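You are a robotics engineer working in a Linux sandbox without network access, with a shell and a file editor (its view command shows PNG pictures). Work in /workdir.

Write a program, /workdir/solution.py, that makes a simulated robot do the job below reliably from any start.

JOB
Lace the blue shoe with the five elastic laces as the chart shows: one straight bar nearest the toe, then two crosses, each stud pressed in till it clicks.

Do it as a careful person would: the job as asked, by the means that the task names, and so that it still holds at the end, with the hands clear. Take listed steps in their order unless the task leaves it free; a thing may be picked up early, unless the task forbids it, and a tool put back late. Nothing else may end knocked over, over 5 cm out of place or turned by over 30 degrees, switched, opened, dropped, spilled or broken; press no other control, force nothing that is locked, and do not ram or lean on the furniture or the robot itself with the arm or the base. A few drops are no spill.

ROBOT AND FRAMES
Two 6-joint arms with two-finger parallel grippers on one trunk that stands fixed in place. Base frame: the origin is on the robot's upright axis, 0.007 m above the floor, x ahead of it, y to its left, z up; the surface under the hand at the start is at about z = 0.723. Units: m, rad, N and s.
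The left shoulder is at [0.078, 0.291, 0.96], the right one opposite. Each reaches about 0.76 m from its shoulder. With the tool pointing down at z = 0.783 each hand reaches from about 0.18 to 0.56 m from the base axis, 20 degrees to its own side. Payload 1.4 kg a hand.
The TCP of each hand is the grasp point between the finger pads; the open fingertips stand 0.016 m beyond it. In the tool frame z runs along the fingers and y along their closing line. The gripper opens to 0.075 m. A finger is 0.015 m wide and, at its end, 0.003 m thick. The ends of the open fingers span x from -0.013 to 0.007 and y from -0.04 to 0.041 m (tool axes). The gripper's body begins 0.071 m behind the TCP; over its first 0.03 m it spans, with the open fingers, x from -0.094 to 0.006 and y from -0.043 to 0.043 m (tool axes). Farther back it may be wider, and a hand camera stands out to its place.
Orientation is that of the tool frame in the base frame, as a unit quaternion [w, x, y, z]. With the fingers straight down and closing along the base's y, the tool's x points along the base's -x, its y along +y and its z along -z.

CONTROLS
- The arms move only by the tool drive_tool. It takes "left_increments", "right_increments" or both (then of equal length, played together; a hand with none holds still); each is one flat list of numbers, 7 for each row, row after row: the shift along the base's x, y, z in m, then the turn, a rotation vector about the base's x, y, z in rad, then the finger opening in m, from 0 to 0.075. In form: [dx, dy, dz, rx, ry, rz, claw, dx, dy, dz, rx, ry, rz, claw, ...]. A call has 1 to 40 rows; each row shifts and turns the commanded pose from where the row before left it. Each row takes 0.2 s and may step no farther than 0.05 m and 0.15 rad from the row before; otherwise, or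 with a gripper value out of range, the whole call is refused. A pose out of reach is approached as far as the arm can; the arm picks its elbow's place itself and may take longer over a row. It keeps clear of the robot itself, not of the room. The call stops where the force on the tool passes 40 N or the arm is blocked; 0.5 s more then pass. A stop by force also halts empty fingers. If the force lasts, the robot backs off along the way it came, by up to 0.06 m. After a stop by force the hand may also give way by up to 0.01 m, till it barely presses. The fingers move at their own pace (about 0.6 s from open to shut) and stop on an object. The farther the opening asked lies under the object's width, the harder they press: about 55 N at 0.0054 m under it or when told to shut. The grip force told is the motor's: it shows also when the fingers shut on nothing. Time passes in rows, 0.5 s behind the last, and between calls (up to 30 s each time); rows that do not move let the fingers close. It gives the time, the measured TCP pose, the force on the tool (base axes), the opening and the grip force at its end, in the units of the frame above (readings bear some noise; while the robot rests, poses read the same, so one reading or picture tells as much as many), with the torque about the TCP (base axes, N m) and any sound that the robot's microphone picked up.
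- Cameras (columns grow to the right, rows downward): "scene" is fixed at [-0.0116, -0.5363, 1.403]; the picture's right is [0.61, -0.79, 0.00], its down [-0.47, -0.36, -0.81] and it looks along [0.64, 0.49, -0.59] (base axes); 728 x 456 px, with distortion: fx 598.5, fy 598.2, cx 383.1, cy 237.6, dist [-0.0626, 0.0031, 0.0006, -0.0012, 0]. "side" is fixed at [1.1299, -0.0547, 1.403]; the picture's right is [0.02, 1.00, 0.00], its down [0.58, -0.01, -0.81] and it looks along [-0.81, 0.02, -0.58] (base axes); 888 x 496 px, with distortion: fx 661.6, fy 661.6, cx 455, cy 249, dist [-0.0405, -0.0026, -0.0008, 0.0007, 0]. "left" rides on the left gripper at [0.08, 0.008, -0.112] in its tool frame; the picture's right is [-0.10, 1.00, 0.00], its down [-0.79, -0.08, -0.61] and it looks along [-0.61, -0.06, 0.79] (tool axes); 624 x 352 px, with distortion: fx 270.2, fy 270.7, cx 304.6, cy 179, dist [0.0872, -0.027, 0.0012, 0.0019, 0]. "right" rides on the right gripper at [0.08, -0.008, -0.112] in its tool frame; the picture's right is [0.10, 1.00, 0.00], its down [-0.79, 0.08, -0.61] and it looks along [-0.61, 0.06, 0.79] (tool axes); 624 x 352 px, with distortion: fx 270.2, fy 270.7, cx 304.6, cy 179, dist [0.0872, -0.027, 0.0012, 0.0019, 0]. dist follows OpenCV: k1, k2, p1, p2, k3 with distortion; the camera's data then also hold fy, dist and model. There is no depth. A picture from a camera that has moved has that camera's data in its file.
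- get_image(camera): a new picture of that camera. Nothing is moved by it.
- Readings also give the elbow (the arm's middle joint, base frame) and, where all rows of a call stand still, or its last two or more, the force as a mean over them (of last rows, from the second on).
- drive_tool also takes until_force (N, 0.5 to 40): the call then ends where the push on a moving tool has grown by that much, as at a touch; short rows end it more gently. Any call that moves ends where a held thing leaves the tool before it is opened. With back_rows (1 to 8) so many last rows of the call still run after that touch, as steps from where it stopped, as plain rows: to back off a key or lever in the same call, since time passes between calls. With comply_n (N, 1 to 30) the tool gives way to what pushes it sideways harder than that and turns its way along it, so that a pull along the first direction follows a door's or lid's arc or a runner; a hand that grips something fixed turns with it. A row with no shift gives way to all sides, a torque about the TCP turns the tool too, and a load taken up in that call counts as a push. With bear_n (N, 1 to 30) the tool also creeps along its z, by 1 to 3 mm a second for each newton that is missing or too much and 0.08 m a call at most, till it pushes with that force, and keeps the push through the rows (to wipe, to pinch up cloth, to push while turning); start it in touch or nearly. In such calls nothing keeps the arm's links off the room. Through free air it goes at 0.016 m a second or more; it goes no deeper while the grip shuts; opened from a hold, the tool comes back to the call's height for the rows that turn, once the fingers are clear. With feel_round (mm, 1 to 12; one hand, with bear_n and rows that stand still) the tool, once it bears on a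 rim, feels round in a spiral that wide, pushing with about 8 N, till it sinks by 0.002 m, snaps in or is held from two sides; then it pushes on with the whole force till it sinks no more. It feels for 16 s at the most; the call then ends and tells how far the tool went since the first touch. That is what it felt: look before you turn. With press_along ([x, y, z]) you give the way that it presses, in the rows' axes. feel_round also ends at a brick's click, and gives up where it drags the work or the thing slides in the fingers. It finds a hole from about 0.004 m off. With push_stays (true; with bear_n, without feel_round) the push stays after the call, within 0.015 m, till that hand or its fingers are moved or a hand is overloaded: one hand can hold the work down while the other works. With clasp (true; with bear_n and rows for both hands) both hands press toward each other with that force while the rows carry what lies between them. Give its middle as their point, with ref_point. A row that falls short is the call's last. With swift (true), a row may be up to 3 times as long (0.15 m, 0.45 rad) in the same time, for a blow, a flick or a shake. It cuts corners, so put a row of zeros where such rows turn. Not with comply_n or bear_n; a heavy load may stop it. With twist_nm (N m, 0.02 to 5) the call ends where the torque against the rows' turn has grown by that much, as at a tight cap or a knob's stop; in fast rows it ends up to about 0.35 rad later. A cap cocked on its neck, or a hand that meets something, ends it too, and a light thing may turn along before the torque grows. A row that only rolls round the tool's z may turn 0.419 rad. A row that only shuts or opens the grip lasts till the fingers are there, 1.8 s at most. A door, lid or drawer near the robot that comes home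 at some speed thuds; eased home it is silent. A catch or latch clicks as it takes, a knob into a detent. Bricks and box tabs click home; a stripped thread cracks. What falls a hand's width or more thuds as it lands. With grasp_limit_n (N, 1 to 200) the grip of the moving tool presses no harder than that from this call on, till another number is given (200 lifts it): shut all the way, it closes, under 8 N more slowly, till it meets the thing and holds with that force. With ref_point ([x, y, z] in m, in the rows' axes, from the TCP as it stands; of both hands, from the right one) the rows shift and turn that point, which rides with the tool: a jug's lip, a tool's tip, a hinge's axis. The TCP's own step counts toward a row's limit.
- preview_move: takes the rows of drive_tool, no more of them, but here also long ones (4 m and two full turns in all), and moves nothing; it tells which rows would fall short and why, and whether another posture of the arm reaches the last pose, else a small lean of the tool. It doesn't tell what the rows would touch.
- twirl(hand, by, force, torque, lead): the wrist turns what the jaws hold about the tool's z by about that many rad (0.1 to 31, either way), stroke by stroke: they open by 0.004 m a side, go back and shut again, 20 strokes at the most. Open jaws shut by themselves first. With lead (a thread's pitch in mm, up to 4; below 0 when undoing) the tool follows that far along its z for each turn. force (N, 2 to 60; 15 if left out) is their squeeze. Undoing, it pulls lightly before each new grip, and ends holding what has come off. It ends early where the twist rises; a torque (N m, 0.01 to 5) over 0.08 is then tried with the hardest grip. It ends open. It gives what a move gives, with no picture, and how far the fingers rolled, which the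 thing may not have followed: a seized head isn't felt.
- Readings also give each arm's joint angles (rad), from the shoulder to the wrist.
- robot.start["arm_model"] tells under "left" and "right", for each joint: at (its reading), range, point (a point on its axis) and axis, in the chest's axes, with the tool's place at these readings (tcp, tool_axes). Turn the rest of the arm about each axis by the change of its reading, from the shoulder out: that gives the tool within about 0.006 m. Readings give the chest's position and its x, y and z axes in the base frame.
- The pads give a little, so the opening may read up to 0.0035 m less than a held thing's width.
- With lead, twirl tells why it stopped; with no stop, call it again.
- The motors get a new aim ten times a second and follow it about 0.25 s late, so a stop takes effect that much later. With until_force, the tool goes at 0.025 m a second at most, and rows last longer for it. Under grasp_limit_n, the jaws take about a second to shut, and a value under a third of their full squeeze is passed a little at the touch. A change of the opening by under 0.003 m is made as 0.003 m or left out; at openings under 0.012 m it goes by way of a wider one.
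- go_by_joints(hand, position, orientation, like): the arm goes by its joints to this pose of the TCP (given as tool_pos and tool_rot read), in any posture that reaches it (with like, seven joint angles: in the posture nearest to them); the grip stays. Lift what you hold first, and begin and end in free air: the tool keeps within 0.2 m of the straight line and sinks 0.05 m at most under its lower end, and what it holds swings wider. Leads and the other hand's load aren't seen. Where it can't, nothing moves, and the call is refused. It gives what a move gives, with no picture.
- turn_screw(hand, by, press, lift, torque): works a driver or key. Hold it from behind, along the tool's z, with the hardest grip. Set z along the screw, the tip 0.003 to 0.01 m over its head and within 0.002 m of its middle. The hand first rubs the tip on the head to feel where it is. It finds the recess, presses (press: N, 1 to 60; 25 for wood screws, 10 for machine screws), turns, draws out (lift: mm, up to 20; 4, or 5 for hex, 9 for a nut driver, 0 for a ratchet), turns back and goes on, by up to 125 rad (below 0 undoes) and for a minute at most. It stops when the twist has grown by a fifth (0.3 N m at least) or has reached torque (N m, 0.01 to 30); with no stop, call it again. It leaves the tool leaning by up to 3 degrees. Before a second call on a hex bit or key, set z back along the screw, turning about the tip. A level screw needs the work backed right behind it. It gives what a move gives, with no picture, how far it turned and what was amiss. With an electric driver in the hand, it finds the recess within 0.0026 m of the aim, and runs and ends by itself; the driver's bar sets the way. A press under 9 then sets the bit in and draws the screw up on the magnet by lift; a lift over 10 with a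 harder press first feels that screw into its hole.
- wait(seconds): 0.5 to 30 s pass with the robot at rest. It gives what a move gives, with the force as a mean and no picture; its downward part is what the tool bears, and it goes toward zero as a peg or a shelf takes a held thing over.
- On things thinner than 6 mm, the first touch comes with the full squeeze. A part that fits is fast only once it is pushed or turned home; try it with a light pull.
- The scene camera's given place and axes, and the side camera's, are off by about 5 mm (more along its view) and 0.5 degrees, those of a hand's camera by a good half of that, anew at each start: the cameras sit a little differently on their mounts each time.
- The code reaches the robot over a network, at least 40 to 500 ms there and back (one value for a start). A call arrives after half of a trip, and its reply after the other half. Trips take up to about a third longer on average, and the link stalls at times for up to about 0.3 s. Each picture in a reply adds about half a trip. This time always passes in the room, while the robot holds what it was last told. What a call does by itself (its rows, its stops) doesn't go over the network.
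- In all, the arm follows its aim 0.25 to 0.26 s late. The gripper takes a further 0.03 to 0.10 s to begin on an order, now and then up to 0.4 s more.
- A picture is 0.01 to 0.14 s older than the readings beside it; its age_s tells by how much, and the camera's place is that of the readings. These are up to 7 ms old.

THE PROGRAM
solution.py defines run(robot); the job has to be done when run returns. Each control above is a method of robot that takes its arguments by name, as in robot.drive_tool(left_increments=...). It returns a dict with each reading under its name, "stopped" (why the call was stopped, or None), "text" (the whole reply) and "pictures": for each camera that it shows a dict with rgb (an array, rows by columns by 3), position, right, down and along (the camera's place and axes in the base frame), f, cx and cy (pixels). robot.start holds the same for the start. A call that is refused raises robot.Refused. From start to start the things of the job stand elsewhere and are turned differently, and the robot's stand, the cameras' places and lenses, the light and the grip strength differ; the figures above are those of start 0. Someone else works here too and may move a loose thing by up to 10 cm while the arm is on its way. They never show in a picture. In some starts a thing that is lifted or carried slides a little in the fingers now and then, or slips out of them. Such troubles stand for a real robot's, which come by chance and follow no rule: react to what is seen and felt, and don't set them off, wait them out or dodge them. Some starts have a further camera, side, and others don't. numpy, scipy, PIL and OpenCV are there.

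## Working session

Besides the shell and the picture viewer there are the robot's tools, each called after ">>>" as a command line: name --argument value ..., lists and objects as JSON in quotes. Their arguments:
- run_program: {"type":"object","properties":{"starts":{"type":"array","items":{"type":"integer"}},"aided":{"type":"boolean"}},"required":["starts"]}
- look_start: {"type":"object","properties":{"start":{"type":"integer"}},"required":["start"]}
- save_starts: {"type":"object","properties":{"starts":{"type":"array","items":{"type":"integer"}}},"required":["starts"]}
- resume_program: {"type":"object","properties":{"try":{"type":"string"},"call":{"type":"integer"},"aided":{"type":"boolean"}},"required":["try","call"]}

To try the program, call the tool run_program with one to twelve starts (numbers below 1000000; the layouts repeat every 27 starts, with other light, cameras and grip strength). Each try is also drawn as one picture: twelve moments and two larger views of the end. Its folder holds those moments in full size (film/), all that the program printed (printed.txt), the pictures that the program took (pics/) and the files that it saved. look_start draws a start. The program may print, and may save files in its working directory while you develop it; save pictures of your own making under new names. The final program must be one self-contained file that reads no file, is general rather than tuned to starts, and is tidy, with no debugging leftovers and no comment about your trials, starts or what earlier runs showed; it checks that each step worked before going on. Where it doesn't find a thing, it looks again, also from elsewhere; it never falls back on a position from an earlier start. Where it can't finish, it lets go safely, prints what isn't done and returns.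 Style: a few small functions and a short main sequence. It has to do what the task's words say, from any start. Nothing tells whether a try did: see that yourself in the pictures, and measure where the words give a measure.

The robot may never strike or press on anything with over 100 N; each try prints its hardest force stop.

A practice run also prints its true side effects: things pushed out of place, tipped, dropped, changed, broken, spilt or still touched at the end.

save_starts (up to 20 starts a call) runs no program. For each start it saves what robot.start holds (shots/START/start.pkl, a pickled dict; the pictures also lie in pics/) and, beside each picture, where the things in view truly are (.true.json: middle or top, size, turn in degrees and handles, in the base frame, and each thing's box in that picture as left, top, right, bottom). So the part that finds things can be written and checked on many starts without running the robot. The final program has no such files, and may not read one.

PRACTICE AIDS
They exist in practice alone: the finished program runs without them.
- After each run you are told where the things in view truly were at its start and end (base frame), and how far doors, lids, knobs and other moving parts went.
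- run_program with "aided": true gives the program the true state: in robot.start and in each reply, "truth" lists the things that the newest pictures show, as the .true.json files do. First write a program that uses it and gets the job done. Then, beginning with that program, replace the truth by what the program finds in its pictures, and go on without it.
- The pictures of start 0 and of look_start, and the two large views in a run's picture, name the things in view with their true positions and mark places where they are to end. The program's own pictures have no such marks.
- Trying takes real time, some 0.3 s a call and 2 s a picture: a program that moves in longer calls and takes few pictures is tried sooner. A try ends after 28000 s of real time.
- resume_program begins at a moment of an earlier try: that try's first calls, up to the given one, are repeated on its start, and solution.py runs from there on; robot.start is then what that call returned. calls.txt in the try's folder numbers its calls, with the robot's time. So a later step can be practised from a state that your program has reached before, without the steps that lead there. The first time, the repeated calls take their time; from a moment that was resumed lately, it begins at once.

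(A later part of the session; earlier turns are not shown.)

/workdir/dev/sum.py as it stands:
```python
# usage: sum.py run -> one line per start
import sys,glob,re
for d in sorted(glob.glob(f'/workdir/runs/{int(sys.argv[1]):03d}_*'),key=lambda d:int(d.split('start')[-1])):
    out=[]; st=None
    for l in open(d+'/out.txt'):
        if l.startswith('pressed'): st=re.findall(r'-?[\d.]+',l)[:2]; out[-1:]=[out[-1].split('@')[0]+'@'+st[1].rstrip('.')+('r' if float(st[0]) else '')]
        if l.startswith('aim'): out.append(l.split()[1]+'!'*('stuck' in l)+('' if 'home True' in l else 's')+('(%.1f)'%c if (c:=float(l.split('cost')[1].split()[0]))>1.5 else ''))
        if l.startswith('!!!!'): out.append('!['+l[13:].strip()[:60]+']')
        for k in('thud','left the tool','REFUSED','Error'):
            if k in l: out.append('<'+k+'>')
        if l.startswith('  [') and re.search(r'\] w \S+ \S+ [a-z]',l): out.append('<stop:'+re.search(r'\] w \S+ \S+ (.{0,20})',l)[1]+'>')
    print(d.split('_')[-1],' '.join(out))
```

>>> run_program --starts '[33,39,41,42,43,44,45,46]' --aided true

```text
start 33: the program ran to its end; ended at 1610 s after 676 calls; force stops 0; side effects: none; picture: runs/043_start33/film.png
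truly, at the start (base frame, m): orange elastic lace middle [0.601, 0.125, 0.753]; lace stud middle [0.57, 0.128, 0.753], turned -96.0 degrees; lace stud middle [0.632, 0.122, 0.753], turned 84.0 degrees; orange elastic lace middle [0.597, 0.083, 0.753]; lace stud middle [0.566, 0.087, 0.753], turned -96.0 degrees; lace stud middle [0.628, 0.08, 0.753], turned 84.0 degrees; orange elastic lace middle [0.593, 0.042, 0.753]; lace stud middle [0.562, 0.045, 0.753], turned -96.0 degrees; lace stud middle [0.623, 0.039, 0.753], turned 84.0 degrees; orange elastic lace middle [0.588, 0.0, 0.753]; lace stud middle [0.558, 0.003, 0.753], turned -96.0 degrees; lace stud middle [0.619, -0.003, 0.753], turned 84.0 degrees; orange elastic lace middle [0.584, -0.042, 0.753]; lace stud middle [0.554, -0.039, 0.753], turned -96.0 degrees; lace stud middle [0.615, -0.045, 0.753], turned 84.0 degrees; blue shoe tongue middle [0.562, -0.316, 0.837], turned to -6.5 degrees (shut -43.0, open 0.0)
truly, at the end (base frame, m): orange elastic lace middle [0.511, -0.318, 0.828]; lace stud middle [0.511, -0.296, 0.831], turned -178.0 degrees; lace stud middle [0.513, -0.341, 0.831], turned 0.0 degrees; orange elastic lace middle [0.536, -0.318, 0.841]; lace stud middle [0.527, -0.295, 0.839], turned -154.0 degrees; lace stud middle [0.544, -0.34, 0.848], turned 26.0 degrees; orange elastic lace middle [0.538, -0.316, 0.842]; lace stud middle [0.542, -0.294, 0.848], turned 166.0 degrees; lace stud middle [0.528, -0.34, 0.839], turned -21.0 degrees; orange elastic lace middle [0.565, -0.318, 0.857]; lace stud middle [0.558, -0.293, 0.855], turned -158.0 degrees; lace stud middle [0.577, -0.341, 0.858], turned 24.0 degrees; orange elastic lace middle [0.571, -0.315, 0.861]; lace stud middle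 [0.575, -0.291, 0.857], turned -155.0 degrees; lace stud middle [0.56, -0.339, 0.855], turned -18.0 degrees; blue shoe tongue middle [0.559, -0.316, 0.837], turned to -6.2 degrees (shut -43.0, open 0.0)
truly, parts that move: blue shoe tongue turns from -43 (shut) to 0 (open) degrees: -6.5 at the start, -6.5 to -6.1 on the way, -6.2 at the end
Trying again: the right hand holds no stud.
Taking a new grip: the stud cannot be brought to its eyelet in this grip.
Taking a new grip: the stud cannot be brought to its eyelet in this grip.
Trying again: something is in the way of the right hand.
All ten studs have clicked home.

start 39: the program ran to its end; ended at 1354 s after 599 calls; force stops 0; side effects: none; picture: runs/043_start39/film.png
truly, at the start (base frame, m): orange elastic lace middle [0.655, 0.131, 0.754]; lace stud middle [0.627, 0.142, 0.754], turned -112.0 degrees; lace stud middle [0.684, 0.119, 0.754], turned 68.0 degrees; orange elastic lace middle [0.64, 0.092, 0.754]; lace stud middle [0.611, 0.103, 0.754], turned -112.0 degrees; lace stud middle [0.668, 0.08, 0.754], turned 68.0 degrees; orange elastic lace middle [0.624, 0.053, 0.754]; lace stud middle [0.595, 0.064, 0.754], turned -112.0 degrees; lace stud middle [0.652, 0.041, 0.754], turned 68.0 degrees; orange elastic lace middle [0.608, 0.014, 0.754]; lace stud middle [0.579, 0.026, 0.754], turned -112.0 degrees; lace stud middle [0.637, 0.002, 0.754], turned 68.0 degrees; orange elastic lace middle [0.592, -0.025, 0.754]; lace stud middle [0.564, -0.013, 0.754], turned -112.0 degrees; lace stud middle [0.621, -0.037, 0.754], turned 68.0 degrees; blue shoe tongue middle [0.483, -0.379, 0.838], turned to -6.5 degrees (shut -43.0, open 0.0)
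truly, at the end (base frame, m): orange elastic lace middle [0.463, -0.376, 0.843]; lace stud middle [0.464, -0.4, 0.848], turned 8.0 degrees; lace stud middle [0.458, -0.351, 0.84], turned -169.0 degrees; orange elastic lace middle [0.438, -0.372, 0.829]; lace stud middle [0.434, -0.393, 0.833], turned -13.0 degrees; lace stud middle [0.443, -0.349, 0.832], turned 169.0 degrees; orange elastic lace middle [0.462, -0.374, 0.841]; lace stud middle [0.449, -0.396, 0.84], turned -34.0 degrees; lace stud middle [0.473, -0.355, 0.848], turned 143.0 degrees; orange elastic lace middle [0.495, -0.382, 0.86]; lace stud middle [0.479, -0.403, 0.856], turned -34.0 degrees; lace stud middle [0.506, -0.36, 0.857], turned 150.0 degrees; orange elastic lace middle [0.495, -0.383, 0.862]; lace stud middle [0.496, -0.408, 0.858], turned 3.0 degrees; lace stud middle [0.489, -0.358, 0.856], turned -172.0 degrees; blue shoe tongue middle [0.485, -0.381, 0.838], turned to -6.4 degrees (shut -43.0, open 0.0)
truly, parts that move: blue shoe tongue turns from -43 (shut) to 0 (open) degrees: -6.5 at the start, -6.6 to -6.4 on the way, -6.4 at the end
All ten studs have clicked home.

start 41: the program ran to its end; ended at 1625 s after 713 calls; force stops 0; side effects: none; picture: runs/043_start41/film.png
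truly, at the start (base frame, m): orange elastic lace middle [0.646, 0.087, 0.753]; lace stud middle [0.62, 0.104, 0.753], turned -123.0 degrees; lace stud middle [0.672, 0.07, 0.753], turned 57.0 degrees; orange elastic lace middle [0.623, 0.052, 0.753]; lace stud middle [0.597, 0.069, 0.753], turned -123.0 degrees; lace stud middle [0.649, 0.035, 0.753], turned 57.0 degrees; orange elastic lace middle [0.6, 0.017, 0.753]; lace stud middle [0.574, 0.034, 0.753], turned -123.0 degrees; lace stud middle [0.626, 0.0, 0.753], turned 57.0 degrees; orange elastic lace middle [0.577, -0.018, 0.753]; lace stud middle [0.551, -0.001, 0.753], turned -123.0 degrees; lace stud middle [0.603, -0.035, 0.753], turned 57.0 degrees; orange elastic lace middle [0.554, -0.053, 0.753]; lace stud middle [0.528, -0.036, 0.753], turned -123.0 degrees; lace stud middle [0.58, -0.07, 0.753], turned 57.0 degrees; blue shoe tongue middle [0.477, -0.367, 0.837], turned to -6.5 degrees (shut -43.0, open 0.0)
truly, at the end (base frame, m): orange elastic lace middle [0.493, -0.367, 0.861]; lace stud middle [0.5, -0.347, 0.858], turned -121.0 degrees; lace stud middle [0.476, -0.391, 0.856], turned -29.0 degrees; orange elastic lace middle [0.484, -0.372, 0.857]; lace stud middle [0.483, -0.346, 0.855], turned -169.0 degrees; lace stud middle [0.492, -0.396, 0.857], turned 11.0 degrees; orange elastic lace middle [0.456, -0.366, 0.841]; lace stud middle [0.467, -0.343, 0.848], turned 147.0 degrees; lace stud middle [0.445, -0.386, 0.839], turned -33.0 degrees; orange elastic lace middle [0.427, -0.36, 0.83]; lace stud middle [0.436, -0.339, 0.832], turned 169.0 degrees; lace stud middle [0.429, -0.384, 0.832], turned -11.0 degrees; orange elastic lace middle [0.458, -0.365, 0.842]; lace stud middle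 [0.451, -0.341, 0.839], turned -166.0 degrees; lace stud middle [0.46, -0.389, 0.848], turned 9.0 degrees; blue shoe tongue middle [0.48, -0.369, 0.837], turned to -6.6 degrees (shut -43.0, open 0.0)
truly, parts that move: blue shoe tongue turns from -43 (shut) to 0 (open) degrees: -6.5 at the start, -6.6 to -6.5 on the way, -6.6 at the end
Trying again: something is in the way of the right hand.
Trying again: something is in the way of the right hand.
Trying again: something is in the way of the right hand.
Trying again: something is in the way of the right hand.
All ten studs have clicked home.

start 42: the program ran to its end; ended at 779 s after 316 calls; force stops 0; side effects: none; picture: runs/043_start42/film.png
truly, at the start (base frame, m): orange elastic lace middle [0.587, 0.031, 0.753]; lace stud middle [0.557, 0.04, 0.753], turned -107.0 degrees; lace stud middle [0.616, 0.022, 0.753], turned 73.0 degrees; orange elastic lace middle [0.574, -0.009, 0.753]; lace stud middle [0.545, 0.0, 0.753], turned -107.0 degrees; lace stud middle [0.604, -0.018, 0.753], turned 73.0 degrees; orange elastic lace middle [0.562, -0.049, 0.753]; lace stud middle [0.532, -0.04, 0.753], turned -107.0 degrees; lace stud middle [0.592, -0.058, 0.753], turned 73.0 degrees; orange elastic lace middle [0.55, -0.089, 0.753]; lace stud middle [0.52, -0.08, 0.753], turned -107.0 degrees; lace stud middle [0.579, -0.098, 0.753], turned 73.0 degrees; orange elastic lace middle [0.537, -0.129, 0.753]; lace stud middle [0.508, -0.12, 0.753], turned -107.0 degrees; lace stud middle [0.567, -0.138, 0.753], turned 73.0 degrees; blue shoe tongue middle [0.45, -0.39, 0.837], turned to -6.5 degrees (shut -43.0, open 0.0)
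truly, at the end (base frame, m): orange elastic lace middle [0.401, -0.383, 0.83]; lace stud middle [0.41, -0.362, 0.831], turned -177.0 degrees; lace stud middle [0.402, -0.406, 0.831], turned -13.0 degrees; orange elastic lace middle [0.574, -0.009, 0.753]; lace stud middle [0.545, 0.0, 0.753], turned -107.0 degrees; lace stud middle [0.604, -0.018, 0.753], turned 73.0 degrees; orange elastic lace middle [0.562, -0.049, 0.753]; lace stud middle [0.532, -0.04, 0.753], turned -107.0 degrees; lace stud middle [0.592, -0.058, 0.753], turned 73.0 degrees; orange elastic lace middle [0.55, -0.089, 0.753]; lace stud middle [0.52, -0.08, 0.753], turned -107.0 degrees; lace stud middle [0.579, -0.098, 0.753], turned 73.0 degrees; orange elastic lace middle [0.537, -0.129, 0.753]; lace stud middle [0.508, -0.12, 0.753], turned -107.0 degrees; lace stud middle [0.567, -0.138, 0.753], turned 73.0 degrees; blue shoe tongue middle [0.453, -0.392, 0.837], turned to -6.5 degrees (shut -43.0, open 0.0)
truly, parts that move: blue shoe tongue turns from -43 (shut) to 0 (open) degrees: -6.5 at the start, -6.5 to -6.5 on the way, -6.5 at the end
untimeError('enough regrips')
                                                      ^^^^^^^^^^^^^^^^^^^^^^^^^^^^^^^^^^^^
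RuntimeError: enough regrips

start 43: the program ran to its end; ended at 1433 s after 632 calls; force stops 0; side effects: none; picture: runs/043_start43/film.png
truly, at the start (base frame, m): orange elastic lace middle [0.579, 0.087, 0.742]; lace stud middle [0.548, 0.091, 0.742], turned -97.0 degrees; lace stud middle [0.609, 0.083, 0.742], turned 83.0 degrees; orange elastic lace middle [0.573, 0.046, 0.742]; lace stud middle [0.543, 0.05, 0.742], turned -97.0 degrees; lace stud middle [0.604, 0.042, 0.742], turned 83.0 degrees; orange elastic lace middle [0.568, 0.004, 0.742]; lace stud middle [0.537, 0.008, 0.742], turned -97.0 degrees; lace stud middle [0.599, 0.0, 0.742], turned 83.0 degrees; orange elastic lace middle [0.562, -0.038, 0.742]; lace stud middle [0.532, -0.034, 0.742], turned -97.0 degrees; lace stud middle [0.593, -0.042, 0.742], turned 83.0 degrees; orange elastic lace middle [0.557, -0.079, 0.742]; lace stud middle [0.526, -0.075, 0.742], turned -97.0 degrees; lace stud middle [0.588, -0.083, 0.742], turned 83.0 degrees; blue shoe tongue middle [0.478, -0.421, 0.826], turned to -6.5 degrees (shut -43.0, open 0.0)
truly, at the end (base frame, m): orange elastic lace middle [0.435, -0.409, 0.817]; lace stud middle [0.429, -0.43, 0.82], turned -15.0 degrees; lace stud middle [0.442, -0.387, 0.82], turned 166.0 degrees; orange elastic lace middle [0.46, -0.415, 0.83]; lace stud middle [0.444, -0.435, 0.828], turned -41.0 degrees; lace stud middle [0.471, -0.395, 0.836], turned 142.0 degrees; orange elastic lace middle [0.462, -0.416, 0.834]; lace stud middle [0.459, -0.439, 0.837], turned -10.0 degrees; lace stud middle [0.457, -0.391, 0.828], turned -174.0 degrees; orange elastic lace middle [0.491, -0.423, 0.847]; lace stud middle [0.474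, -0.443, 0.845], turned -47.0 degrees; lace stud middle [0.504, -0.403, 0.846], turned 146.0 degrees; orange elastic lace middle [0.49, -0.425, 0.847]; lace stud middle [0.49, -0.45, 0.846], turned 13.0 degrees; lace stud middle [0.487, -0.4, 0.844], turned -175.0 degrees; blue shoe tongue middle [0.481, -0.422, 0.826], turned to -6.9 degrees (shut -43.0, open 0.0)
truly, parts that move: blue shoe tongue turns from -43 (shut) to 0 (open) degrees: -6.5 at the start, -6.9 to -6.5 on the way, -6.9 at the end
All ten studs have clicked home.

start 44: the program ran to its end; ended at 1611 s after 605 calls; force stops 0; side effects: none; picture: runs/043_start44/film.png
truly, at the start (base frame, m): orange elastic lace middle [0.606, 0.169, 0.756]; lace stud middle [0.575, 0.173, 0.756], turned -96.0 degrees; lace stud middle [0.637, 0.166, 0.756], turned 84.0 degrees; orange elastic lace middle [0.601, 0.128, 0.756]; lace stud middle [0.57, 0.131, 0.756], turned -96.0 degrees; lace stud middle [0.632, 0.124, 0.756], turned 84.0 degrees; orange elastic lace middle [0.597, 0.086, 0.756]; lace stud middle [0.566, 0.089, 0.756], turned -96.0 degrees; lace stud middle [0.627, 0.082, 0.756], turned 84.0 degrees; orange elastic lace middle [0.592, 0.044, 0.756]; lace stud middle [0.561, 0.048, 0.756], turned -96.0 degrees; lace stud middle [0.623, 0.041, 0.756], turned 84.0 degrees; orange elastic lace middle [0.587, 0.002, 0.756]; lace stud middle [0.556, 0.006, 0.756], turned -96.0 degrees; lace stud middle [0.618, -0.001, 0.756], turned 84.0 degrees; blue shoe tongue middle [0.503, -0.322, 0.84], turned to -6.5 degrees (shut -43.0, open 0.0)
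truly, at the end (base frame, m): orange elastic lace middle [0.46, -0.321, 0.832]; lace stud middle [0.456, -0.342, 0.834], turned -11.0 degrees; lace stud middle [0.46, -0.297, 0.834], turned 177.0 degrees; orange elastic lace middle [0.481, -0.32, 0.843]; lace stud middle [0.471, -0.343, 0.842], turned -28.0 degrees; lace stud middle [0.49, -0.299, 0.85], turned 149.0 degrees; orange elastic lace middle [0.482, -0.322, 0.844]; lace stud middle [0.487, -0.345, 0.85], turned 27.0 degrees; lace stud middle [0.475, -0.298, 0.842], turned -161.0 degrees; orange elastic lace middle [0.515, -0.323, 0.862]; lace stud middle [0.502, -0.346, 0.858], turned -27.0 degrees; lace stud middle [0.523, -0.3, 0.859], turned 160.0 degrees; orange elastic lace middle [0.514, -0.324, 0.863]; lace stud middle [0.519, -0.349, 0.86], turned 17.0 degrees; lace stud middle [0.506, -0.3, 0.858], turned -166.0 degrees; blue shoe tongue middle [0.505, -0.323, 0.84], turned to -6.0 degrees (shut -43.0, open 0.0)
truly, parts that move: blue shoe tongue turns from -43 (shut) to 0 (open) degrees: -6.5 at the start, -6.5 to -6 on the way, -6 at the end
All ten studs have clicked home.

start 45: the program ran to its end; ended at 459 s after 202 calls; force stops 0; side effects: elastic b is still touched; picture: runs/043_start45/film.png
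truly, at the start (base frame, m): orange elastic lace middle [0.514, 0.299, 0.738]; lace stud middle [0.484, 0.293, 0.738], turned -79.0 degrees; lace stud middle [0.545, 0.305, 0.738], turned 101.0 degrees; orange elastic lace middle [0.523, 0.258, 0.738]; lace stud middle [0.492, 0.252, 0.738], turned -79.0 degrees; lace stud middle [0.553, 0.264, 0.738], turned 101.0 degrees; orange elastic lace middle [0.531, 0.217, 0.738]; lace stud middle [0.5, 0.21, 0.738], turned -79.0 degrees; lace stud middle [0.561, 0.223, 0.738], turned 101.0 degrees; orange elastic lace middle [0.539, 0.175, 0.738]; lace stud middle [0.509, 0.169, 0.738], turned -79.0 degrees; lace stud middle [0.569, 0.181, 0.738], turned 101.0 degrees; orange elastic lace middle [0.547, 0.134, 0.738]; lace stud middle [0.517, 0.128, 0.738], turned -79.0 degrees; lace stud middle [0.578, 0.14, 0.738], turned 101.0 degrees; lace holder middle [0.531, 0.217, 0.728], turned -79.0 degrees
truly, at the end (base frame, m): orange elastic lace middle [0.509, -0.192, 0.812]; lace stud middle [0.514, -0.213, 0.816], turned 26.0 degrees; lace stud middle [0.505, -0.169, 0.816], turned -167.0 degrees; orange elastic lace middle [0.467, 0.216, 0.991]; lace stud middle [0.468, 0.217, 0.963], turned -125.0 degrees; lace stud middle [0.471, 0.209, 1.001], turned -40.0 degrees; orange elastic lace middle [0.531, 0.217, 0.738]; lace stud middle [0.5, 0.21, 0.738], turned -79.0 degrees; lace stud middle [0.561, 0.223, 0.738], turned 101.0 degrees; orange elastic lace middle [0.539, 0.175, 0.738]; lace stud middle [0.509, 0.169, 0.738], turned -79.0 degrees; lace stud middle [0.569, 0.181, 0.738], turned 101.0 degrees; orange elastic lace middle [0.547, 0.134, 0.738]; lace stud middle [0.517, 0.128, 0.738], turned -79.0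 degrees; lace stud middle [0.578, 0.14, 0.738], turned 101.0 degrees; lace holder middle [0.531, 0.217, 0.728], turned -79.0 degrees
truly, parts that move: blue shoe tongue turns from -43 (shut) to 0 (open) degrees: -6.5 at the start, -6.6 to -6.5 on the way, -6.6 at the end
Taking a new grip: there is no room for the right hand to get there.
Trying again: there is no room for the right hand to get there.
Taking a new grip: there is no room for the right hand to get there.
Trying again: the right arm was stopped.
Taking a new grip: there is no room for the right hand to get there.
Trying again: the right arm was stopped.
_TROUBLES', 5): raise RuntimeError('enough')
                                                       ^^^^^^^^^^^^^^^^^^^^^^^^^^^^
RuntimeError: enough

start 46: the program ran to its end; ended at 1730 s after 659 calls; force stops 0; side effects: blue shoe is still touched; picture: runs/043_start46/film.png
truly, at the start (base frame, m): orange elastic lace middle [0.587, 0.096, 0.748]; lace stud middle [0.557, 0.106, 0.748], turned -108.0 degrees; lace stud middle [0.617, 0.087, 0.748], turned 72.0 degrees; orange elastic lace middle [0.574, 0.056, 0.748]; lace stud middle [0.545, 0.066, 0.748], turned -108.0 degrees; lace stud middle [0.604, 0.047, 0.748], turned 72.0 degrees; orange elastic lace middle [0.562, 0.016, 0.748]; lace stud middle [0.532, 0.026, 0.748], turned -108.0 degrees; lace stud middle [0.591, 0.007, 0.748], turned 72.0 degrees; orange elastic lace middle [0.549, -0.024, 0.748]; lace stud middle [0.519, -0.014, 0.748], turned -108.0 degrees; lace stud middle [0.578, -0.033, 0.748], turned 72.0 degrees; orange elastic lace middle [0.536, -0.064, 0.748]; lace stud middle [0.507, -0.054, 0.748], turned -108.0 degrees; lace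 stud middle [0.566, -0.073, 0.748], turned 72.0 degrees; blue shoe tongue middle [0.487, -0.384, 0.832], turned to -6.5 degrees (shut -43.0, open 0.0)
truly, at the end (base frame, m): orange elastic lace middle [0.418, -0.248, 0.8]; lace stud middle [0.424, -0.226, 0.802], turned 171.0 degrees; lace stud middle [0.419, -0.271, 0.802], turned -4.0 degrees; orange elastic lace middle [0.395, -0.246, 0.813]; lace stud middle [0.408, -0.225, 0.81], turned 151.0 degrees; lace stud middle [0.389, -0.269, 0.818], turned -31.0 degrees; orange elastic lace middle [0.397, -0.247, 0.813]; lace stud middle [0.393, -0.223, 0.819], turned -144.0 degrees; lace stud middle [0.404, -0.27, 0.81], turned 18.0 degrees; orange elastic lace middle [0.363, -0.262, 0.822]; lace stud middle [0.38, -0.248, 0.817], turned -17.0 degrees; lace stud middle [0.36, -0.283, 0.813], turned 169.0 degrees; orange elastic lace middle [0.521, -0.404, 0.758]; lace stud middle [0.502, -0.404, 0.761], turned 114.0 degrees; lace stud middle [0.522, -0.387, 0.761], turned -13.0 degrees; blue shoe tongue middle [0.374, -0.244, 0.808], turned to -6.3 degrees (shut -43.0, open 0.0)
truly, parts that move: blue shoe tongue turns from -43 (shut) to 0 (open) degrees: -6.5 at the start, -7.3 to -6 on the way, -6.3 at the end
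Taking a new grip: something is in the way of the right hand.
Trying again: the right arm was stopped.
Trying again: the right arm was stopped.
Trying again: the right arm was stopped.
Trying again: the shoe cannot be made out.
Trying again: the loose stud cannot be made out.
_TROUBLES', 5): raise RuntimeError('enough')
                                                       ^^^^^^^^^^^^^^^^^^^^^^^^^^^^
RuntimeError: enough
```

```bash
cd /workdir; python dev/sum.py 43 | sed 's/something is in the way of the right hand/way/g; s/there is no room for the right hand to get there/noroom/g'; awk '/==== STATE/{buf=""} {buf=buf"\n"$0} /!!!!/{n++; if(n==2){print buf; exit}}' runs/043_start46/out.txt | cut -c1-210
```

```text
start33 0@16 5@24 2@24 6@24 1@24 7s 7@24 4@24 8@24 3@24 ![the right hand holds no stud check_held<close_on<take_loose<] ![the stud cannot be brought to its eyelet in this grip insert] ![the stud cannot be brought to its eyelet in this grip insert] ![way settle<close_on<ta] 9s(2.6) 9!@24
start39 5@24 0@16 7@24 1@24 6@31 2s 2@24 9@24 3s 3!@16 8@31 4s(1.7) 4@24
start41 0@24 5@24 2@24 6@24 1@16 7s(2.5) 7@24 4@24 8@24 3@24 ![way settle<close_on<ta] ![way settle<close_on<ta] ![way settle<close_on<ta] ![way settle<close_on<ta] 9s(3.0) 9@37
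start42 0@24 5@36r 5!@36r 5!@36r 5!@36r 5!@36r 5!@36r <Error> <Error>
start43 5@16 0@24 7@24 1s 1!@24 6@24 2s(2.4) 2@36r 9@24 3s(3.0) 3@24 8@24 4s(1.6) 4!@24
start44 5@16 0@24 7@24 1@24 6@24 2s 2!@24 9@24 3s 3@24 8@24 4s(1.6) 4@24
start45 <REFUSED> 5@24 0@24 ![noroom best_of<tra] ![noroom best_of<tra] <REFUSED> <REFUSED> ![noroom best_of<tra] <REFUSED> ![the right arm was stopped drive<follow<move<lift<seat<advanc] <REFUSED> ![noroom best_of<tra] <REFUSED> ![the right arm was stopped drive<follow<move<lift<seat<advanc] <Error> <Error>
start46 5@24 0@16 <REFUSED> 7@24 1@24 6@24 2s(2.4) 2@31 9@31 9 ![way settle<insert<seat] <stop:stopped in row 8 (ri> ![the right arm was stopped drive<follow<move<settle<close_on<] <stop:stopped in row 31 (r> ![the right arm was stopped drive<follow<travel<find_dangling<] <stop:stopped in row 5 (ri> ![the right arm was stopped drive<follow<travel<close_on<hand_] 9@24 ![the shoe cannot be made out check_shoe<seat<advance<lace] ![the loose stud cannot be made out find_loose<take_astray<adv] <Error> <Error>

==== STATE 487 seated [5, 0, 7, 1, 6, 2]
   best to take hold of the stud 0.063
meeting 1.625 [0.15 0.98 0.1 ]
   best for the left hand to get there 0.03
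  [488] l t=1310.9 lag [-14  21 -18  16 -28 -21] F [-7.0, -3.4, -2.4] w 0.01 52.9  
held [ 1.2  0.  14.5] [ 0.71 -0.    0.71] 0.402 moved 0.0
   ERR true-believed [-1.26  2.47  0.26] tilt 11 vs 9
   best to look 0.73
   best for the right hand to get there 0.056
  [490] r t=1319.0 lag [ 13  43 -15  18 -16  18] F [-8.2, -7.5, 7.0] w 0.025 0.1  
  [492] r t=1322.6 lag [  7  17 -11   9 -11  20] F [-2.9, -2.8, 1.8] w 0.025 0.0  
spot [476.   241.5  897.68] 0.526
spot [449.   204.   896.18] 0.342
spot [458.   219.   896.18] 0.278
spot [458.   229.5  924.68] 0.274
dangling [ 5.72  4.9  -5.31  5.27  2.01 -6.37] [0.03 0.99 0.15] [0.16 0.98 0.07]
dangling [ 5.19  2.77 -6.48]
   TRUE [0.471, 0.255, 0.951] yaw -162.0 tilt 11
   TRUE [0.475, 0.243, 0.899] yaw 8.0 tilt 96
   best to take hold of the stud 0.102
grasp [ 1.  -2.  14.7] [-0.  -0.1  1. ] [0.  1.  0.1] reach 0.144 -0.0 [-0.  0. -1.]
   best for the right hand to get there 0.04
  [494] r t=1326.6 lag [ -6  76  -3  15 -21 -14] F [-8.7, -5.6, 8.9] w 0.025 0.1  ['the right forearm leant on something, up to 9 N']
  [495] r t=1329.4 lag [ 25  62   8  13  19 -16] F [-9.6, -8.4, 8.3] w 0.025 0.1  ['the right forearm leant on something, up to 9 N']
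settle [-8.72 23.49  3.01] [-11.86 -26.19 -20.86   3.45   0.93   1.96]
  [496] r t=1332.0 lag [ 24  65  33 -17  10 -14] F [2.9, -0.1, 5.3] w 0.025 0.0  ['the right forearm leant on something, up to 8 N']
settle [-8.55 23.4   3.  ] [-11.73 -26.02 -20.71   2.37   0.73  -0.03]
  [497] r t=1334.4 lag [ 25  69  46 -19  10  -9] F [-0.3, -2.0, 7.7] w 0.025 0.1  ['the right forearm leant on something, up to 9 N']
settle [-8.39 23.13  2.94] [-11.63 -25.65 -20.62   2.73   0.07   1.9 ]
  [498] r t=1336.7 lag [ 13  69  43 -20   8 -11] F [5.7, 3.8, 3.9] w 0.025 0.0  ['the right forearm leant on something, up to 14 N']
settle [-1.54 20.04  6.55] [  0.54 -25.07 -15.41   1.09   1.32  -3.19]
  [499] r t=1339.2 lag [  8  73  36 -15 -17  14] F [3.8, 2.2, 5.3] w 0.025 0.0  ['the right forearm leant on something, up to 14 N']
settle [-0.75 20.85  5.76] [ -0.16 -28.85  -8.03  -4.33  -2.83   4.48]
  [500] r t=1342.0 lag [  9  77  36  18  23 -17] F [-0.3, 0.5, 1.2] w 0.025 0.0 stopped in row 8 (right hand): the arm was blocked (forearm on something outside); the commanded pose is now the measured one ['th
!!!! TROUBLE the right arm was stopped drive<follow<move<settle<close_on<hand_over<advance<lace
```

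```bash
cd /workdir && grep -c "leant" runs/04[1-3]_*/out.txt | grep -v ":0"; cat runs/04[1-3]_*/out.txt | grep -oE "\['.*" | sed 's/[0-9.]\+/N/g' | sort | uniq -c | sort -rn | cut -c1-250 | head; grep -h REFUSED runs/043_start4[56]/out.txt | cut -c1-420 | head -4
```

```text
runs/043_start46/out.txt:13
    139 ['heard: snap']
     78 ['stops so far: N']
      6 ['the right forearm leant on something, up to N N']
      4 ['the right forearm leant on something, up to N N', 'stops so far: N']
      2 ['the right forearm leant on something, up to N N', 'stops so far: N', 'stopped in row N (right hand): the arm was blocked (forearm on something outside); the commanded pose is now the measured one']
      2 ['right hand out of reach, approached as far as the arm can: row N (row N: the arm would meet the other arm; short by N m and N rad)']
      1 ['the right forearm leant on something, up to N N', 'stops so far: N', 'stopped in row N (right hand): the arm was blocked; the commanded pose is now the measured one']
      1 ['heard: pop']
REFUSED go_by_joints it found no way there; nothing moved {'hand': 'left', 'position': [0.35084056921678186, 0.25774898129117974, 0.9409577164445817], 'like': [0.1648977271585371, -0.1189469264832505, 0.0, 2.103953958588632, 0.7409541698832809, 1.6093236838041294, 0.007767304682284705], 'orientation': [0.20714173883040152, 0.07281944939656357, 0.9755965590419, 0.0009908630094724149]}
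REFUSED go_by_joints it found no way there; nothing moved {'hand': 'left', 'position': [0.3492089919179689, 0.26526491277107983, 0.9437612140905243], 'like': [0.16102143856078016, -0.12746282221383146, 0.0, 2.1004029412075917, 0.7569726595215664, 1.6437295173641524, 0.000818659107249396], 'orientation': [0.20646998018963403, 0.07084668285391932, 0.9756984875646042, 0.01906190371480159]}
REFUSED go_by_joints it found no way there; nothing moved {'hand': 'left', 'position': [0.35834008530723294, 0.26354381859742, 0.9482538885517506], 'like': [0.16556294692597082, -0.11863754894440912, 0.0, 2.081565851475672, 0.7392541965900509, 1.649990337706882, -0.0012503599352808223], 'orientation': [0.22020698154895196, 0.07264602806005147, 0.9725254206164448, 0.0206336167213868]}
REFUSED go_by_joints it found no way there; nothing moved {'hand': 'right', 'position': [0.44298760378046814, 0.19335949469439126, 0.9633961378741382], 'like': [1.033735583327901, 0.7184846836361775, 0.0, 1.7300887050306404, -0.7181236601463395, 1.780097340837562, -1.3622194738607214], 'orientation': [-0.6232405881065308, 0.6803952505158222, -0.3388445075256168, 0.18389636247587748]}
```

View /workdir/runs/043_start46/film.png

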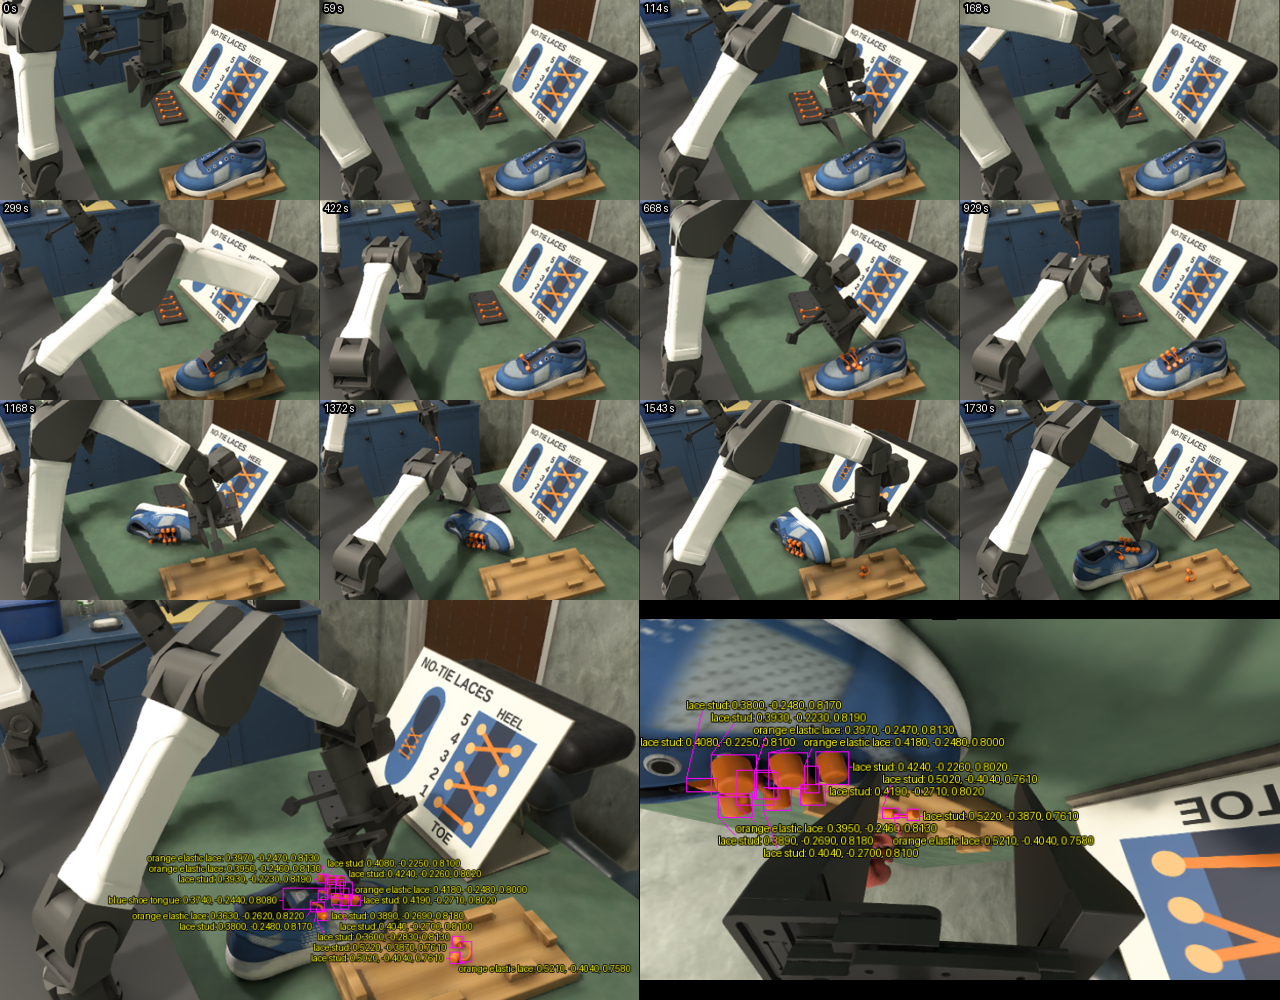

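```bash
cd /workdir && awk '/^aim 9/{f=1} f{print} /^meeting/{if(f) exit}' runs/043_start46/out.txt | grep -vE "best for|best to look|^refind|^settle|^find_stud" | sed 's/lag \[[^]]*\]//' | cut -c1-170 | head -70
```

```text
aim 9 [9] [ 0.72  0.14 -0.04] cost 0.24 home True turn [-0.  0. 15.] 
   PEG true [-2.33  4.61 -8.39] mine [ -1.91   1.56 -10.51] tilt 55 of 49 yaw 121.0 of 28 shoe [ 437. -371.  810.] w 0.01
  [383] r t=979.3  F [7.6, 5.9, -0.7] w 0.01 52.5  
  [384] r t=981.1  F [-0.1, -0.6, 2.7] w 0.01 53.5  
  [385] r t=984.1  F [-2.3, 3.6, 4.7] w 0.01 53.0  
entered [-0.55 -0.35 -1.6 ]
   PEG true [-0.91  1.85 -0.36] mine [-1.21 -0.75 -1.64] tilt 56 of 49 yaw 122.0 of 28 shoe [ 437. -371.  810.] w 0.01
  [386] r t=986.6  F [-1.3, 6.7, 9.7] w 0.01 52.7  
pressed [ 0. 16.] [-0.02  3.9   3.85]
   PEG true [-0.51  3.19  1.65] mine [-2.18  2.87  2.26] tilt 68 of 49 yaw 132.0 of 28 shoe [ 437. -371.  810.] w 0.01
  [387] r t=989.0  F [-5.7, 7.2, 14.4] w 0.01 52.8  
pressed [ 0. 24.] [-0.16  7.73  7.79]
   PEG true [-1.34  4.43  2.97] mine [-3.28  6.39  6.24] tilt 85 of 49 yaw 174.0 of 28 shoe [ 437. -371.  810.] w 0.01
  [388] r t=991.4  F [-4.5, 13.1, 19.5] w 0.01 53.0  
pressed [ 0. 31.] [-0.68  8.99  9.53]
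   PEG true [-1.34  4.43  2.97] mine [-4.1   7.44  7.99] tilt 89 of 49 yaw -168.0 of 28 shoe [ 437. -371.  810.] w 0.01
  [389] r t=993.1  F [1.0, 3.3, 2.5] w 0.01 53.2  
   TRUE [0.51, -0.363, 0.85] yaw -167.0 tilt 90
  [390] r t=994.5  F [-3.2, -0.6, 0.4] w 0.015 0.1  
  [392] r t=998.4  F [0.3, -1.6, -3.9] w 0.015 0.1  
  [393] r t=1006.1  F [8.6, -2.1, 0.5] w 0.075 0.1  
shoe [4, 8] [10, 11, 12, 15, 16, 17] [ 0.28 -0.32  0.02] 0.199 [0.06 0.3  1.57 0.76 1.18 1.48 1.06 1.38]
==== STATE 394 seated [5, 0, 7, 1, 6, 2]
  [395] r t=1011.4  F [1.7, -0.3, 1.8] w 0.075 0.0  
  [397] r t=1019.4  F [5.2, -1.4, -0.3] w 0.075 0.1  
  [399] r t=1024.8  F [7.3, -1.4, -0.9] w 0.075 0.0  
  [401] r t=1030.5  F [-11.6, -1.8, -1.4] w 0.075 0.1  
spot [ 506.86 -361.17  849.51] 0.605
loose [66.66 29.47 40.27] [ 0.54 -0.84 -0.1 ] [-0.8  -0.55  0.26] 0.908
   ERR true-believed [-1.69 -1.56  0.11] tilt 85 vs 84
   best to take hold of the stud 0.273
grasp [ 1.01  0.   15.88] [-0.42  0.    0.91] [-0.23 -0.97 -0.11] reach 0.264 0.0 [ 0. -0. -1.]
  [403] r t=1052.0  F [6.7, 2.6, -1.2] w 0.02 0.1  
  [404] r t=1054.4  F [0.5, 2.0, 3.4] w 0.02 0.0  
  [406] r t=1056.9  F [-0.5, 1.4, 3.1] w 0.02 0.0  
  [408] r t=1059.1  F [1.2, 2.3, 1.2] w 0.02 0.3  
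  [409] r t=1061.3  F [-2.6, 1.4, 2.4] w 0.01 53.3  
held [ 0.9   0.   16.07] [-0.42 -0.    0.91] 0.322 moved -0.6
   ERR true-believed [-0.53  1.82 -0.77] tilt 86 vs 84
  [411] r t=1064.0  F [0.2, -0.6, -4.1] w 0.01 53.0  
  [412] r t=1066.9  F [1.0, -0.1, -6.2] w 0.01 53.3  
  [413] r t=1069.5  F [-0.3, -1.0, -7.8] w 0.01 52.7  
  [414] r t=1072.2  F [7.2, 3.3, -2.4] w 0.01 53.0  
==== STATE 414 seated [5, 0, 7, 1, 6, 2]
lay [ inf  inf 3.23 0.45 0.51]
  [415] r t=1077.7  F [-5.4, 1.9, -3.4] w 0.01 52.8  
  [416] r t=1080.3  F [11.3, -1.8, -0.3] w 0.01 52.6  
  [417] r t=1084.5  F [-12.2, -2.2, -2.2] w 0.01 53.0  
held [ 1.07  0.   16.18] [-0.42 -0.    0.91] 0.297 moved 0.2
   ERR true-believed [-1.52  2.45 -1.18] tilt 49 vs 48
aim 9 [] [0. 0. 0.] cost 0.432 home True turn [-0. -6. -0.] 
   PEG true [13.99 11.19 -5.51] mine [  9.48 -20.95  -5.32] tilt 49 of 46 yaw 142.0 of -18 shoe [ 473. -339.  827.] w 0.01
  [419] r t=1087.4  F [11.3, -1.9, 3.4] w 0.01 53.1  
  [420] r t=1089.6  F [-2.2, -3.1, 4.0] w 0.01 53.2  
  [421] r t=1091.8  F [-5.4, -3.3, 5.6] w 0.01 53.1  
  [422] r t=1094.0  F [0.6, -2.9, 7.8] w 0.01 53.0  
  [423] r t=1096.2  F [-7.0, -2.6, 6.5] w 0.01 52.9  
  [424] r t=1098.5  F [1.1, -3.4, 9.0] w 0.01 52.9  
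  [425] r t=1100.7  F [3.5, -2.6, 9.7] w 0.01 53.1  
  [426] r t=1102.9  F [-4.3, -2.9, 7.6] w 0.01 53.4  
!!!! TROUBLE something is in the way of the right hand settle<insert<seat
  [427] r t=1105.9  F [-0.9, -0.7, -5.2] w 0.01 53.0  
  [428] r t=1108.5  F [0.1, -0.8, -6.7] w 0.01 52.7  
  [429] r t=1111.3  F [7.1, 1.6, -1.4] w 0.01 53.2  
  [430] r t=1118.3  F [-8.1, -8.2, 5.4] w 0.01 53.2  
  [431] r t=1122.3  F [-8.1, -1.0, 16.9] w 0.01 53.1  
  [432] r t=1123.8  F [-1.1, 0.5, 1.7] w 0.015 0.1  
  [434] r t=1127.6  F [4.6, 4.0, -4.3] w 0.015 0.0  
==== STATE 434 seated [5, 0, 7, 1, 6, 2]
  [435] r t=1134.9  F [-9.4, 4.7, -0.5] w 0.075 0.0  
```

```bash
cd /workdir && cat dev/crops.py | head -20; awk '/==== STATE 3[3-6]/{f=1} f{print} /^aim 9/{if(f) exit}' runs/043_start46/out.txt | grep -E "^====|^held|ERR|^grasp|^dangling|^refind|^settle|^lay" | cut -c1-130 | tail -22;  python dev/crops.py 43:46 355 419 0.04 4
```

```text
# crops.py run:start lo hi [reach] [cols] -> v/a.jpg
exec(open('/workdir/dev/off.py').read())
a=sys.argv[1].split(':'); D=load(a[0],a[1] if len(a)>1 else None); ims=[]
reach=float(sys.argv[4]) if len(sys.argv)>4 else 0.04
for e in D['log']:
    if int(sys.argv[2])<=e['call']<=int(sys.argv[3]) and 'q' in e:
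        v=viewof(e)
        if e.get('draw') and 'check_shoe' not in e['tag']:
            p,R,sp,sR=e['draw'][0]; im=drawstud(v.at(Pose(p,R)),[Pose(sp,sR)],reach)
        else: im=drawstud(v,[],reach*1.5,at=v.tool(FINGERTIP+0.04*SIGHT))
        cv2.putText(im,f"{e['call']} {e['tag'][:24]}",(3,14),0,0.45,(0,255,255),1); ims.append(cv2.resize(im,(260,260),interpolation=cv2.INTER_AREA))
mont(ims,int(sys.argv[5]) if len(sys.argv)>5 else min(7,len(ims)),'v/a.jpg'); print(len(ims))
held [ 1.66  0.   17.08] [ 0.57 -0.    0.82] 0.399 moved 0.4
   ERR true-believed [-0.78  1.58 -1.75] tilt 9 vs 9
dangling [ 0.9   2.29 -5.37  1.38  1.12 -5.61] [0.22 0.97 0.14] [0.26 0.96 0.08]
dangling [ 0.97  1.37 -5.74]
grasp [ 1.  -2.  14.7] [-0.  -0.1  1. ] [0.  1.  0.1] reach 0.123 -0.0 [-0.64 -0.   -0.77]
settle [-0.37  0.89  0.04] [-1.43 -0.09 -3.68  1.11 -4.41 -3.68]
refind [-0.25 -0.49 -0.08] 1.022
settle [-0.38 -0.32 -0.31] [-0.31 -2.71  4.87  2.04  2.11  0.8 ]
refind [-0.   -0.5  -0.05] 1.033
settle [-0.7   1.77  0.2 ] [-1.23 -3.43  0.37  2.01 -1.03  3.72]
settle [-0.74  0.83  0.19] [-1.18 -2.64 -0.31  3.63 -1.02 -5.19]
settle [ 0.74 -4.92 -1.37] [ 0.55  7.4   0.35  1.87 -1.27  3.35]
settle [-0.64 -4.74 -1.5 ] [-0.9   6.92  0.18  2.54  1.45 -1.38]
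settle [ 0.05 -4.39 -1.62] [-1.11  6.43 -0.21  2.51 -3.74 -0.77]
settle [ 0.46 -3.37 -1.05] [ 0.2   5.85 -0.27 -0.97 -0.77 -0.67]
settle [ 0.08 -2.28 -0.83] [-0.26  4.04 -0.24 -0.81 -0.57 -0.7 ]
held [ 2.28  0.   16.37] [-0. -0.  1.] 0.306 moved 1.6
   ERR true-believed [-3.03  1.87  2.52] tilt 96 vs 102
==== STATE 377 seated [5, 0, 7, 1, 6, 2]
lay [inf inf inf inf inf]
held [ 2.45  0.   16.47] [-0. -0.  1.] 0.388 moved 0.2
   ERR true-believed [-1.24 -1.37  1.86] tilt 55 vs 49
16
```

View /workdir/v/a.jpg

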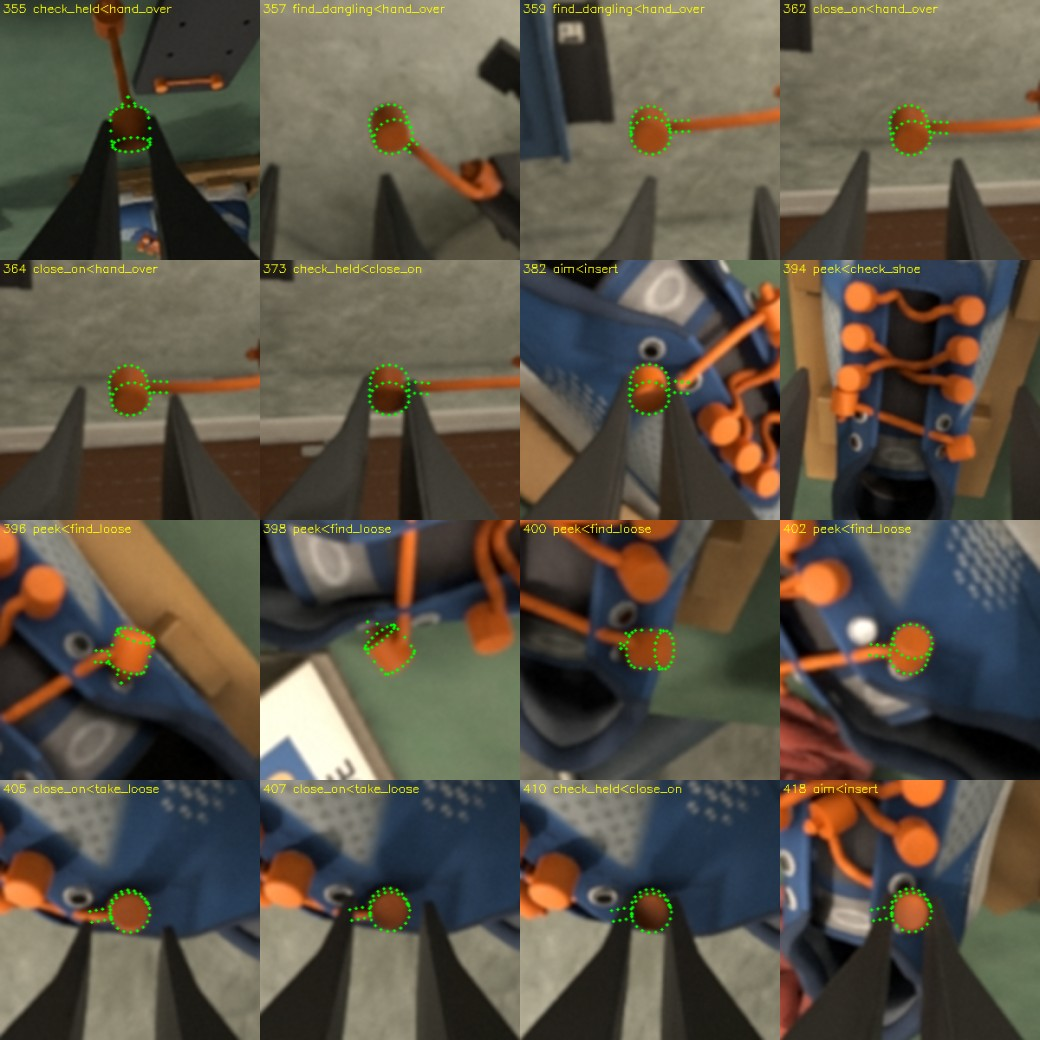

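```bash
cd /workdir && cp solution.py /tmp/sol_keep.py && cat > solution.py <<'E'
def run(robot):
    robot.get_image(camera='scene'); robot.get_image(camera='right')
E
sed -n 408,420p runs/043_start46/calls.txt | cut -c1-100
```

```text
408 1059.1 s drive_tool
409 1061.3 s drive_tool
410 1061.7 s get_image
411 1064.0 s drive_tool
412 1066.9 s drive_tool
413 1069.5 s drive_tool
414 1072.2 s drive_tool
415 1077.7 s drive_tool
416 1080.3 s drive_tool
417 1084.5 s drive_tool
418 1084.8 s get_image
419 1087.4 s drive_tool
420 1089.6 s drive_tool
```

>>> resume_program --try "043_start46" --call 414 --aided true

```text
start 46: the program ran to its end; ended at 1071 s after 2 calls; force stops 0; side effects: elastic b is still touched; picture: runs/044_start46/film.png
truly, at the start (base frame, m): orange elastic lace middle [0.587, 0.096, 0.748]; lace stud middle [0.557, 0.106, 0.748], turned -108.0 degrees; lace stud middle [0.617, 0.087, 0.748], turned 72.0 degrees; orange elastic lace middle [0.574, 0.056, 0.748]; lace stud middle [0.545, 0.066, 0.748], turned -108.0 degrees; lace stud middle [0.604, 0.047, 0.748], turned 72.0 degrees; orange elastic lace middle [0.562, 0.016, 0.748]; lace stud middle [0.532, 0.026, 0.748], turned -108.0 degrees; lace stud middle [0.591, 0.007, 0.748], turned 72.0 degrees; orange elastic lace middle [0.549, -0.024, 0.748]; lace stud middle [0.519, -0.014, 0.748], turned -108.0 degrees; lace stud middle [0.578, -0.033, 0.748], turned 72.0 degrees; orange elastic lace middle [0.536, -0.064, 0.748]; lace stud middle [0.507, -0.054, 0.748], turned -108.0 degrees; lace stud middle [0.566, -0.073, 0.748], turned 72.0 degrees; blue shoe tongue middle [0.487, -0.384, 0.832], turned to -6.5 degrees (shut -43.0, open 0.0)
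truly, at the end (base frame, m): orange elastic lace middle [0.385, -0.364, 0.919]; lace stud middle [0.379, -0.385, 0.915], turned -22.0 degrees; lace stud middle [0.387, -0.342, 0.928], turned 163.0 degrees; orange elastic lace middle [0.401, -0.372, 0.93]; lace stud middle [0.385, -0.393, 0.922], turned -29.0 degrees; lace stud middle [0.416, -0.353, 0.945], turned 134.0 degrees; orange elastic lace middle [0.396, -0.375, 0.927]; lace stud middle [0.391, -0.401, 0.913], turned -145.0 degrees; lace stud middle [0.402, -0.347, 0.936], turned -176.0 degrees; orange elastic lace middle [0.424, -0.373, 0.947]; lace stud middle [0.4, -0.385, 0.933], turned -125.0 degrees; lace stud middle [0.449, -0.36, 0.955], turned 129.0 degrees; orange elastic lace middle [0.536, -0.064, 0.748]; lace stud middle [0.507, -0.055, 0.748], turned -108.0 degrees; lace stud middle [0.566, -0.073, 0.748], turned 72.0 degrees; blue shoe tongue middle [0.429, -0.374, 0.928], turned to -6.5 degrees (shut -43.0, open 0.0)
truly, parts that move: blue shoe tongue turns from -43 (shut) to 0 (open) degrees: -6.5 at the start, -6.6 to -6.5 on the way, -6.5 at the end
```

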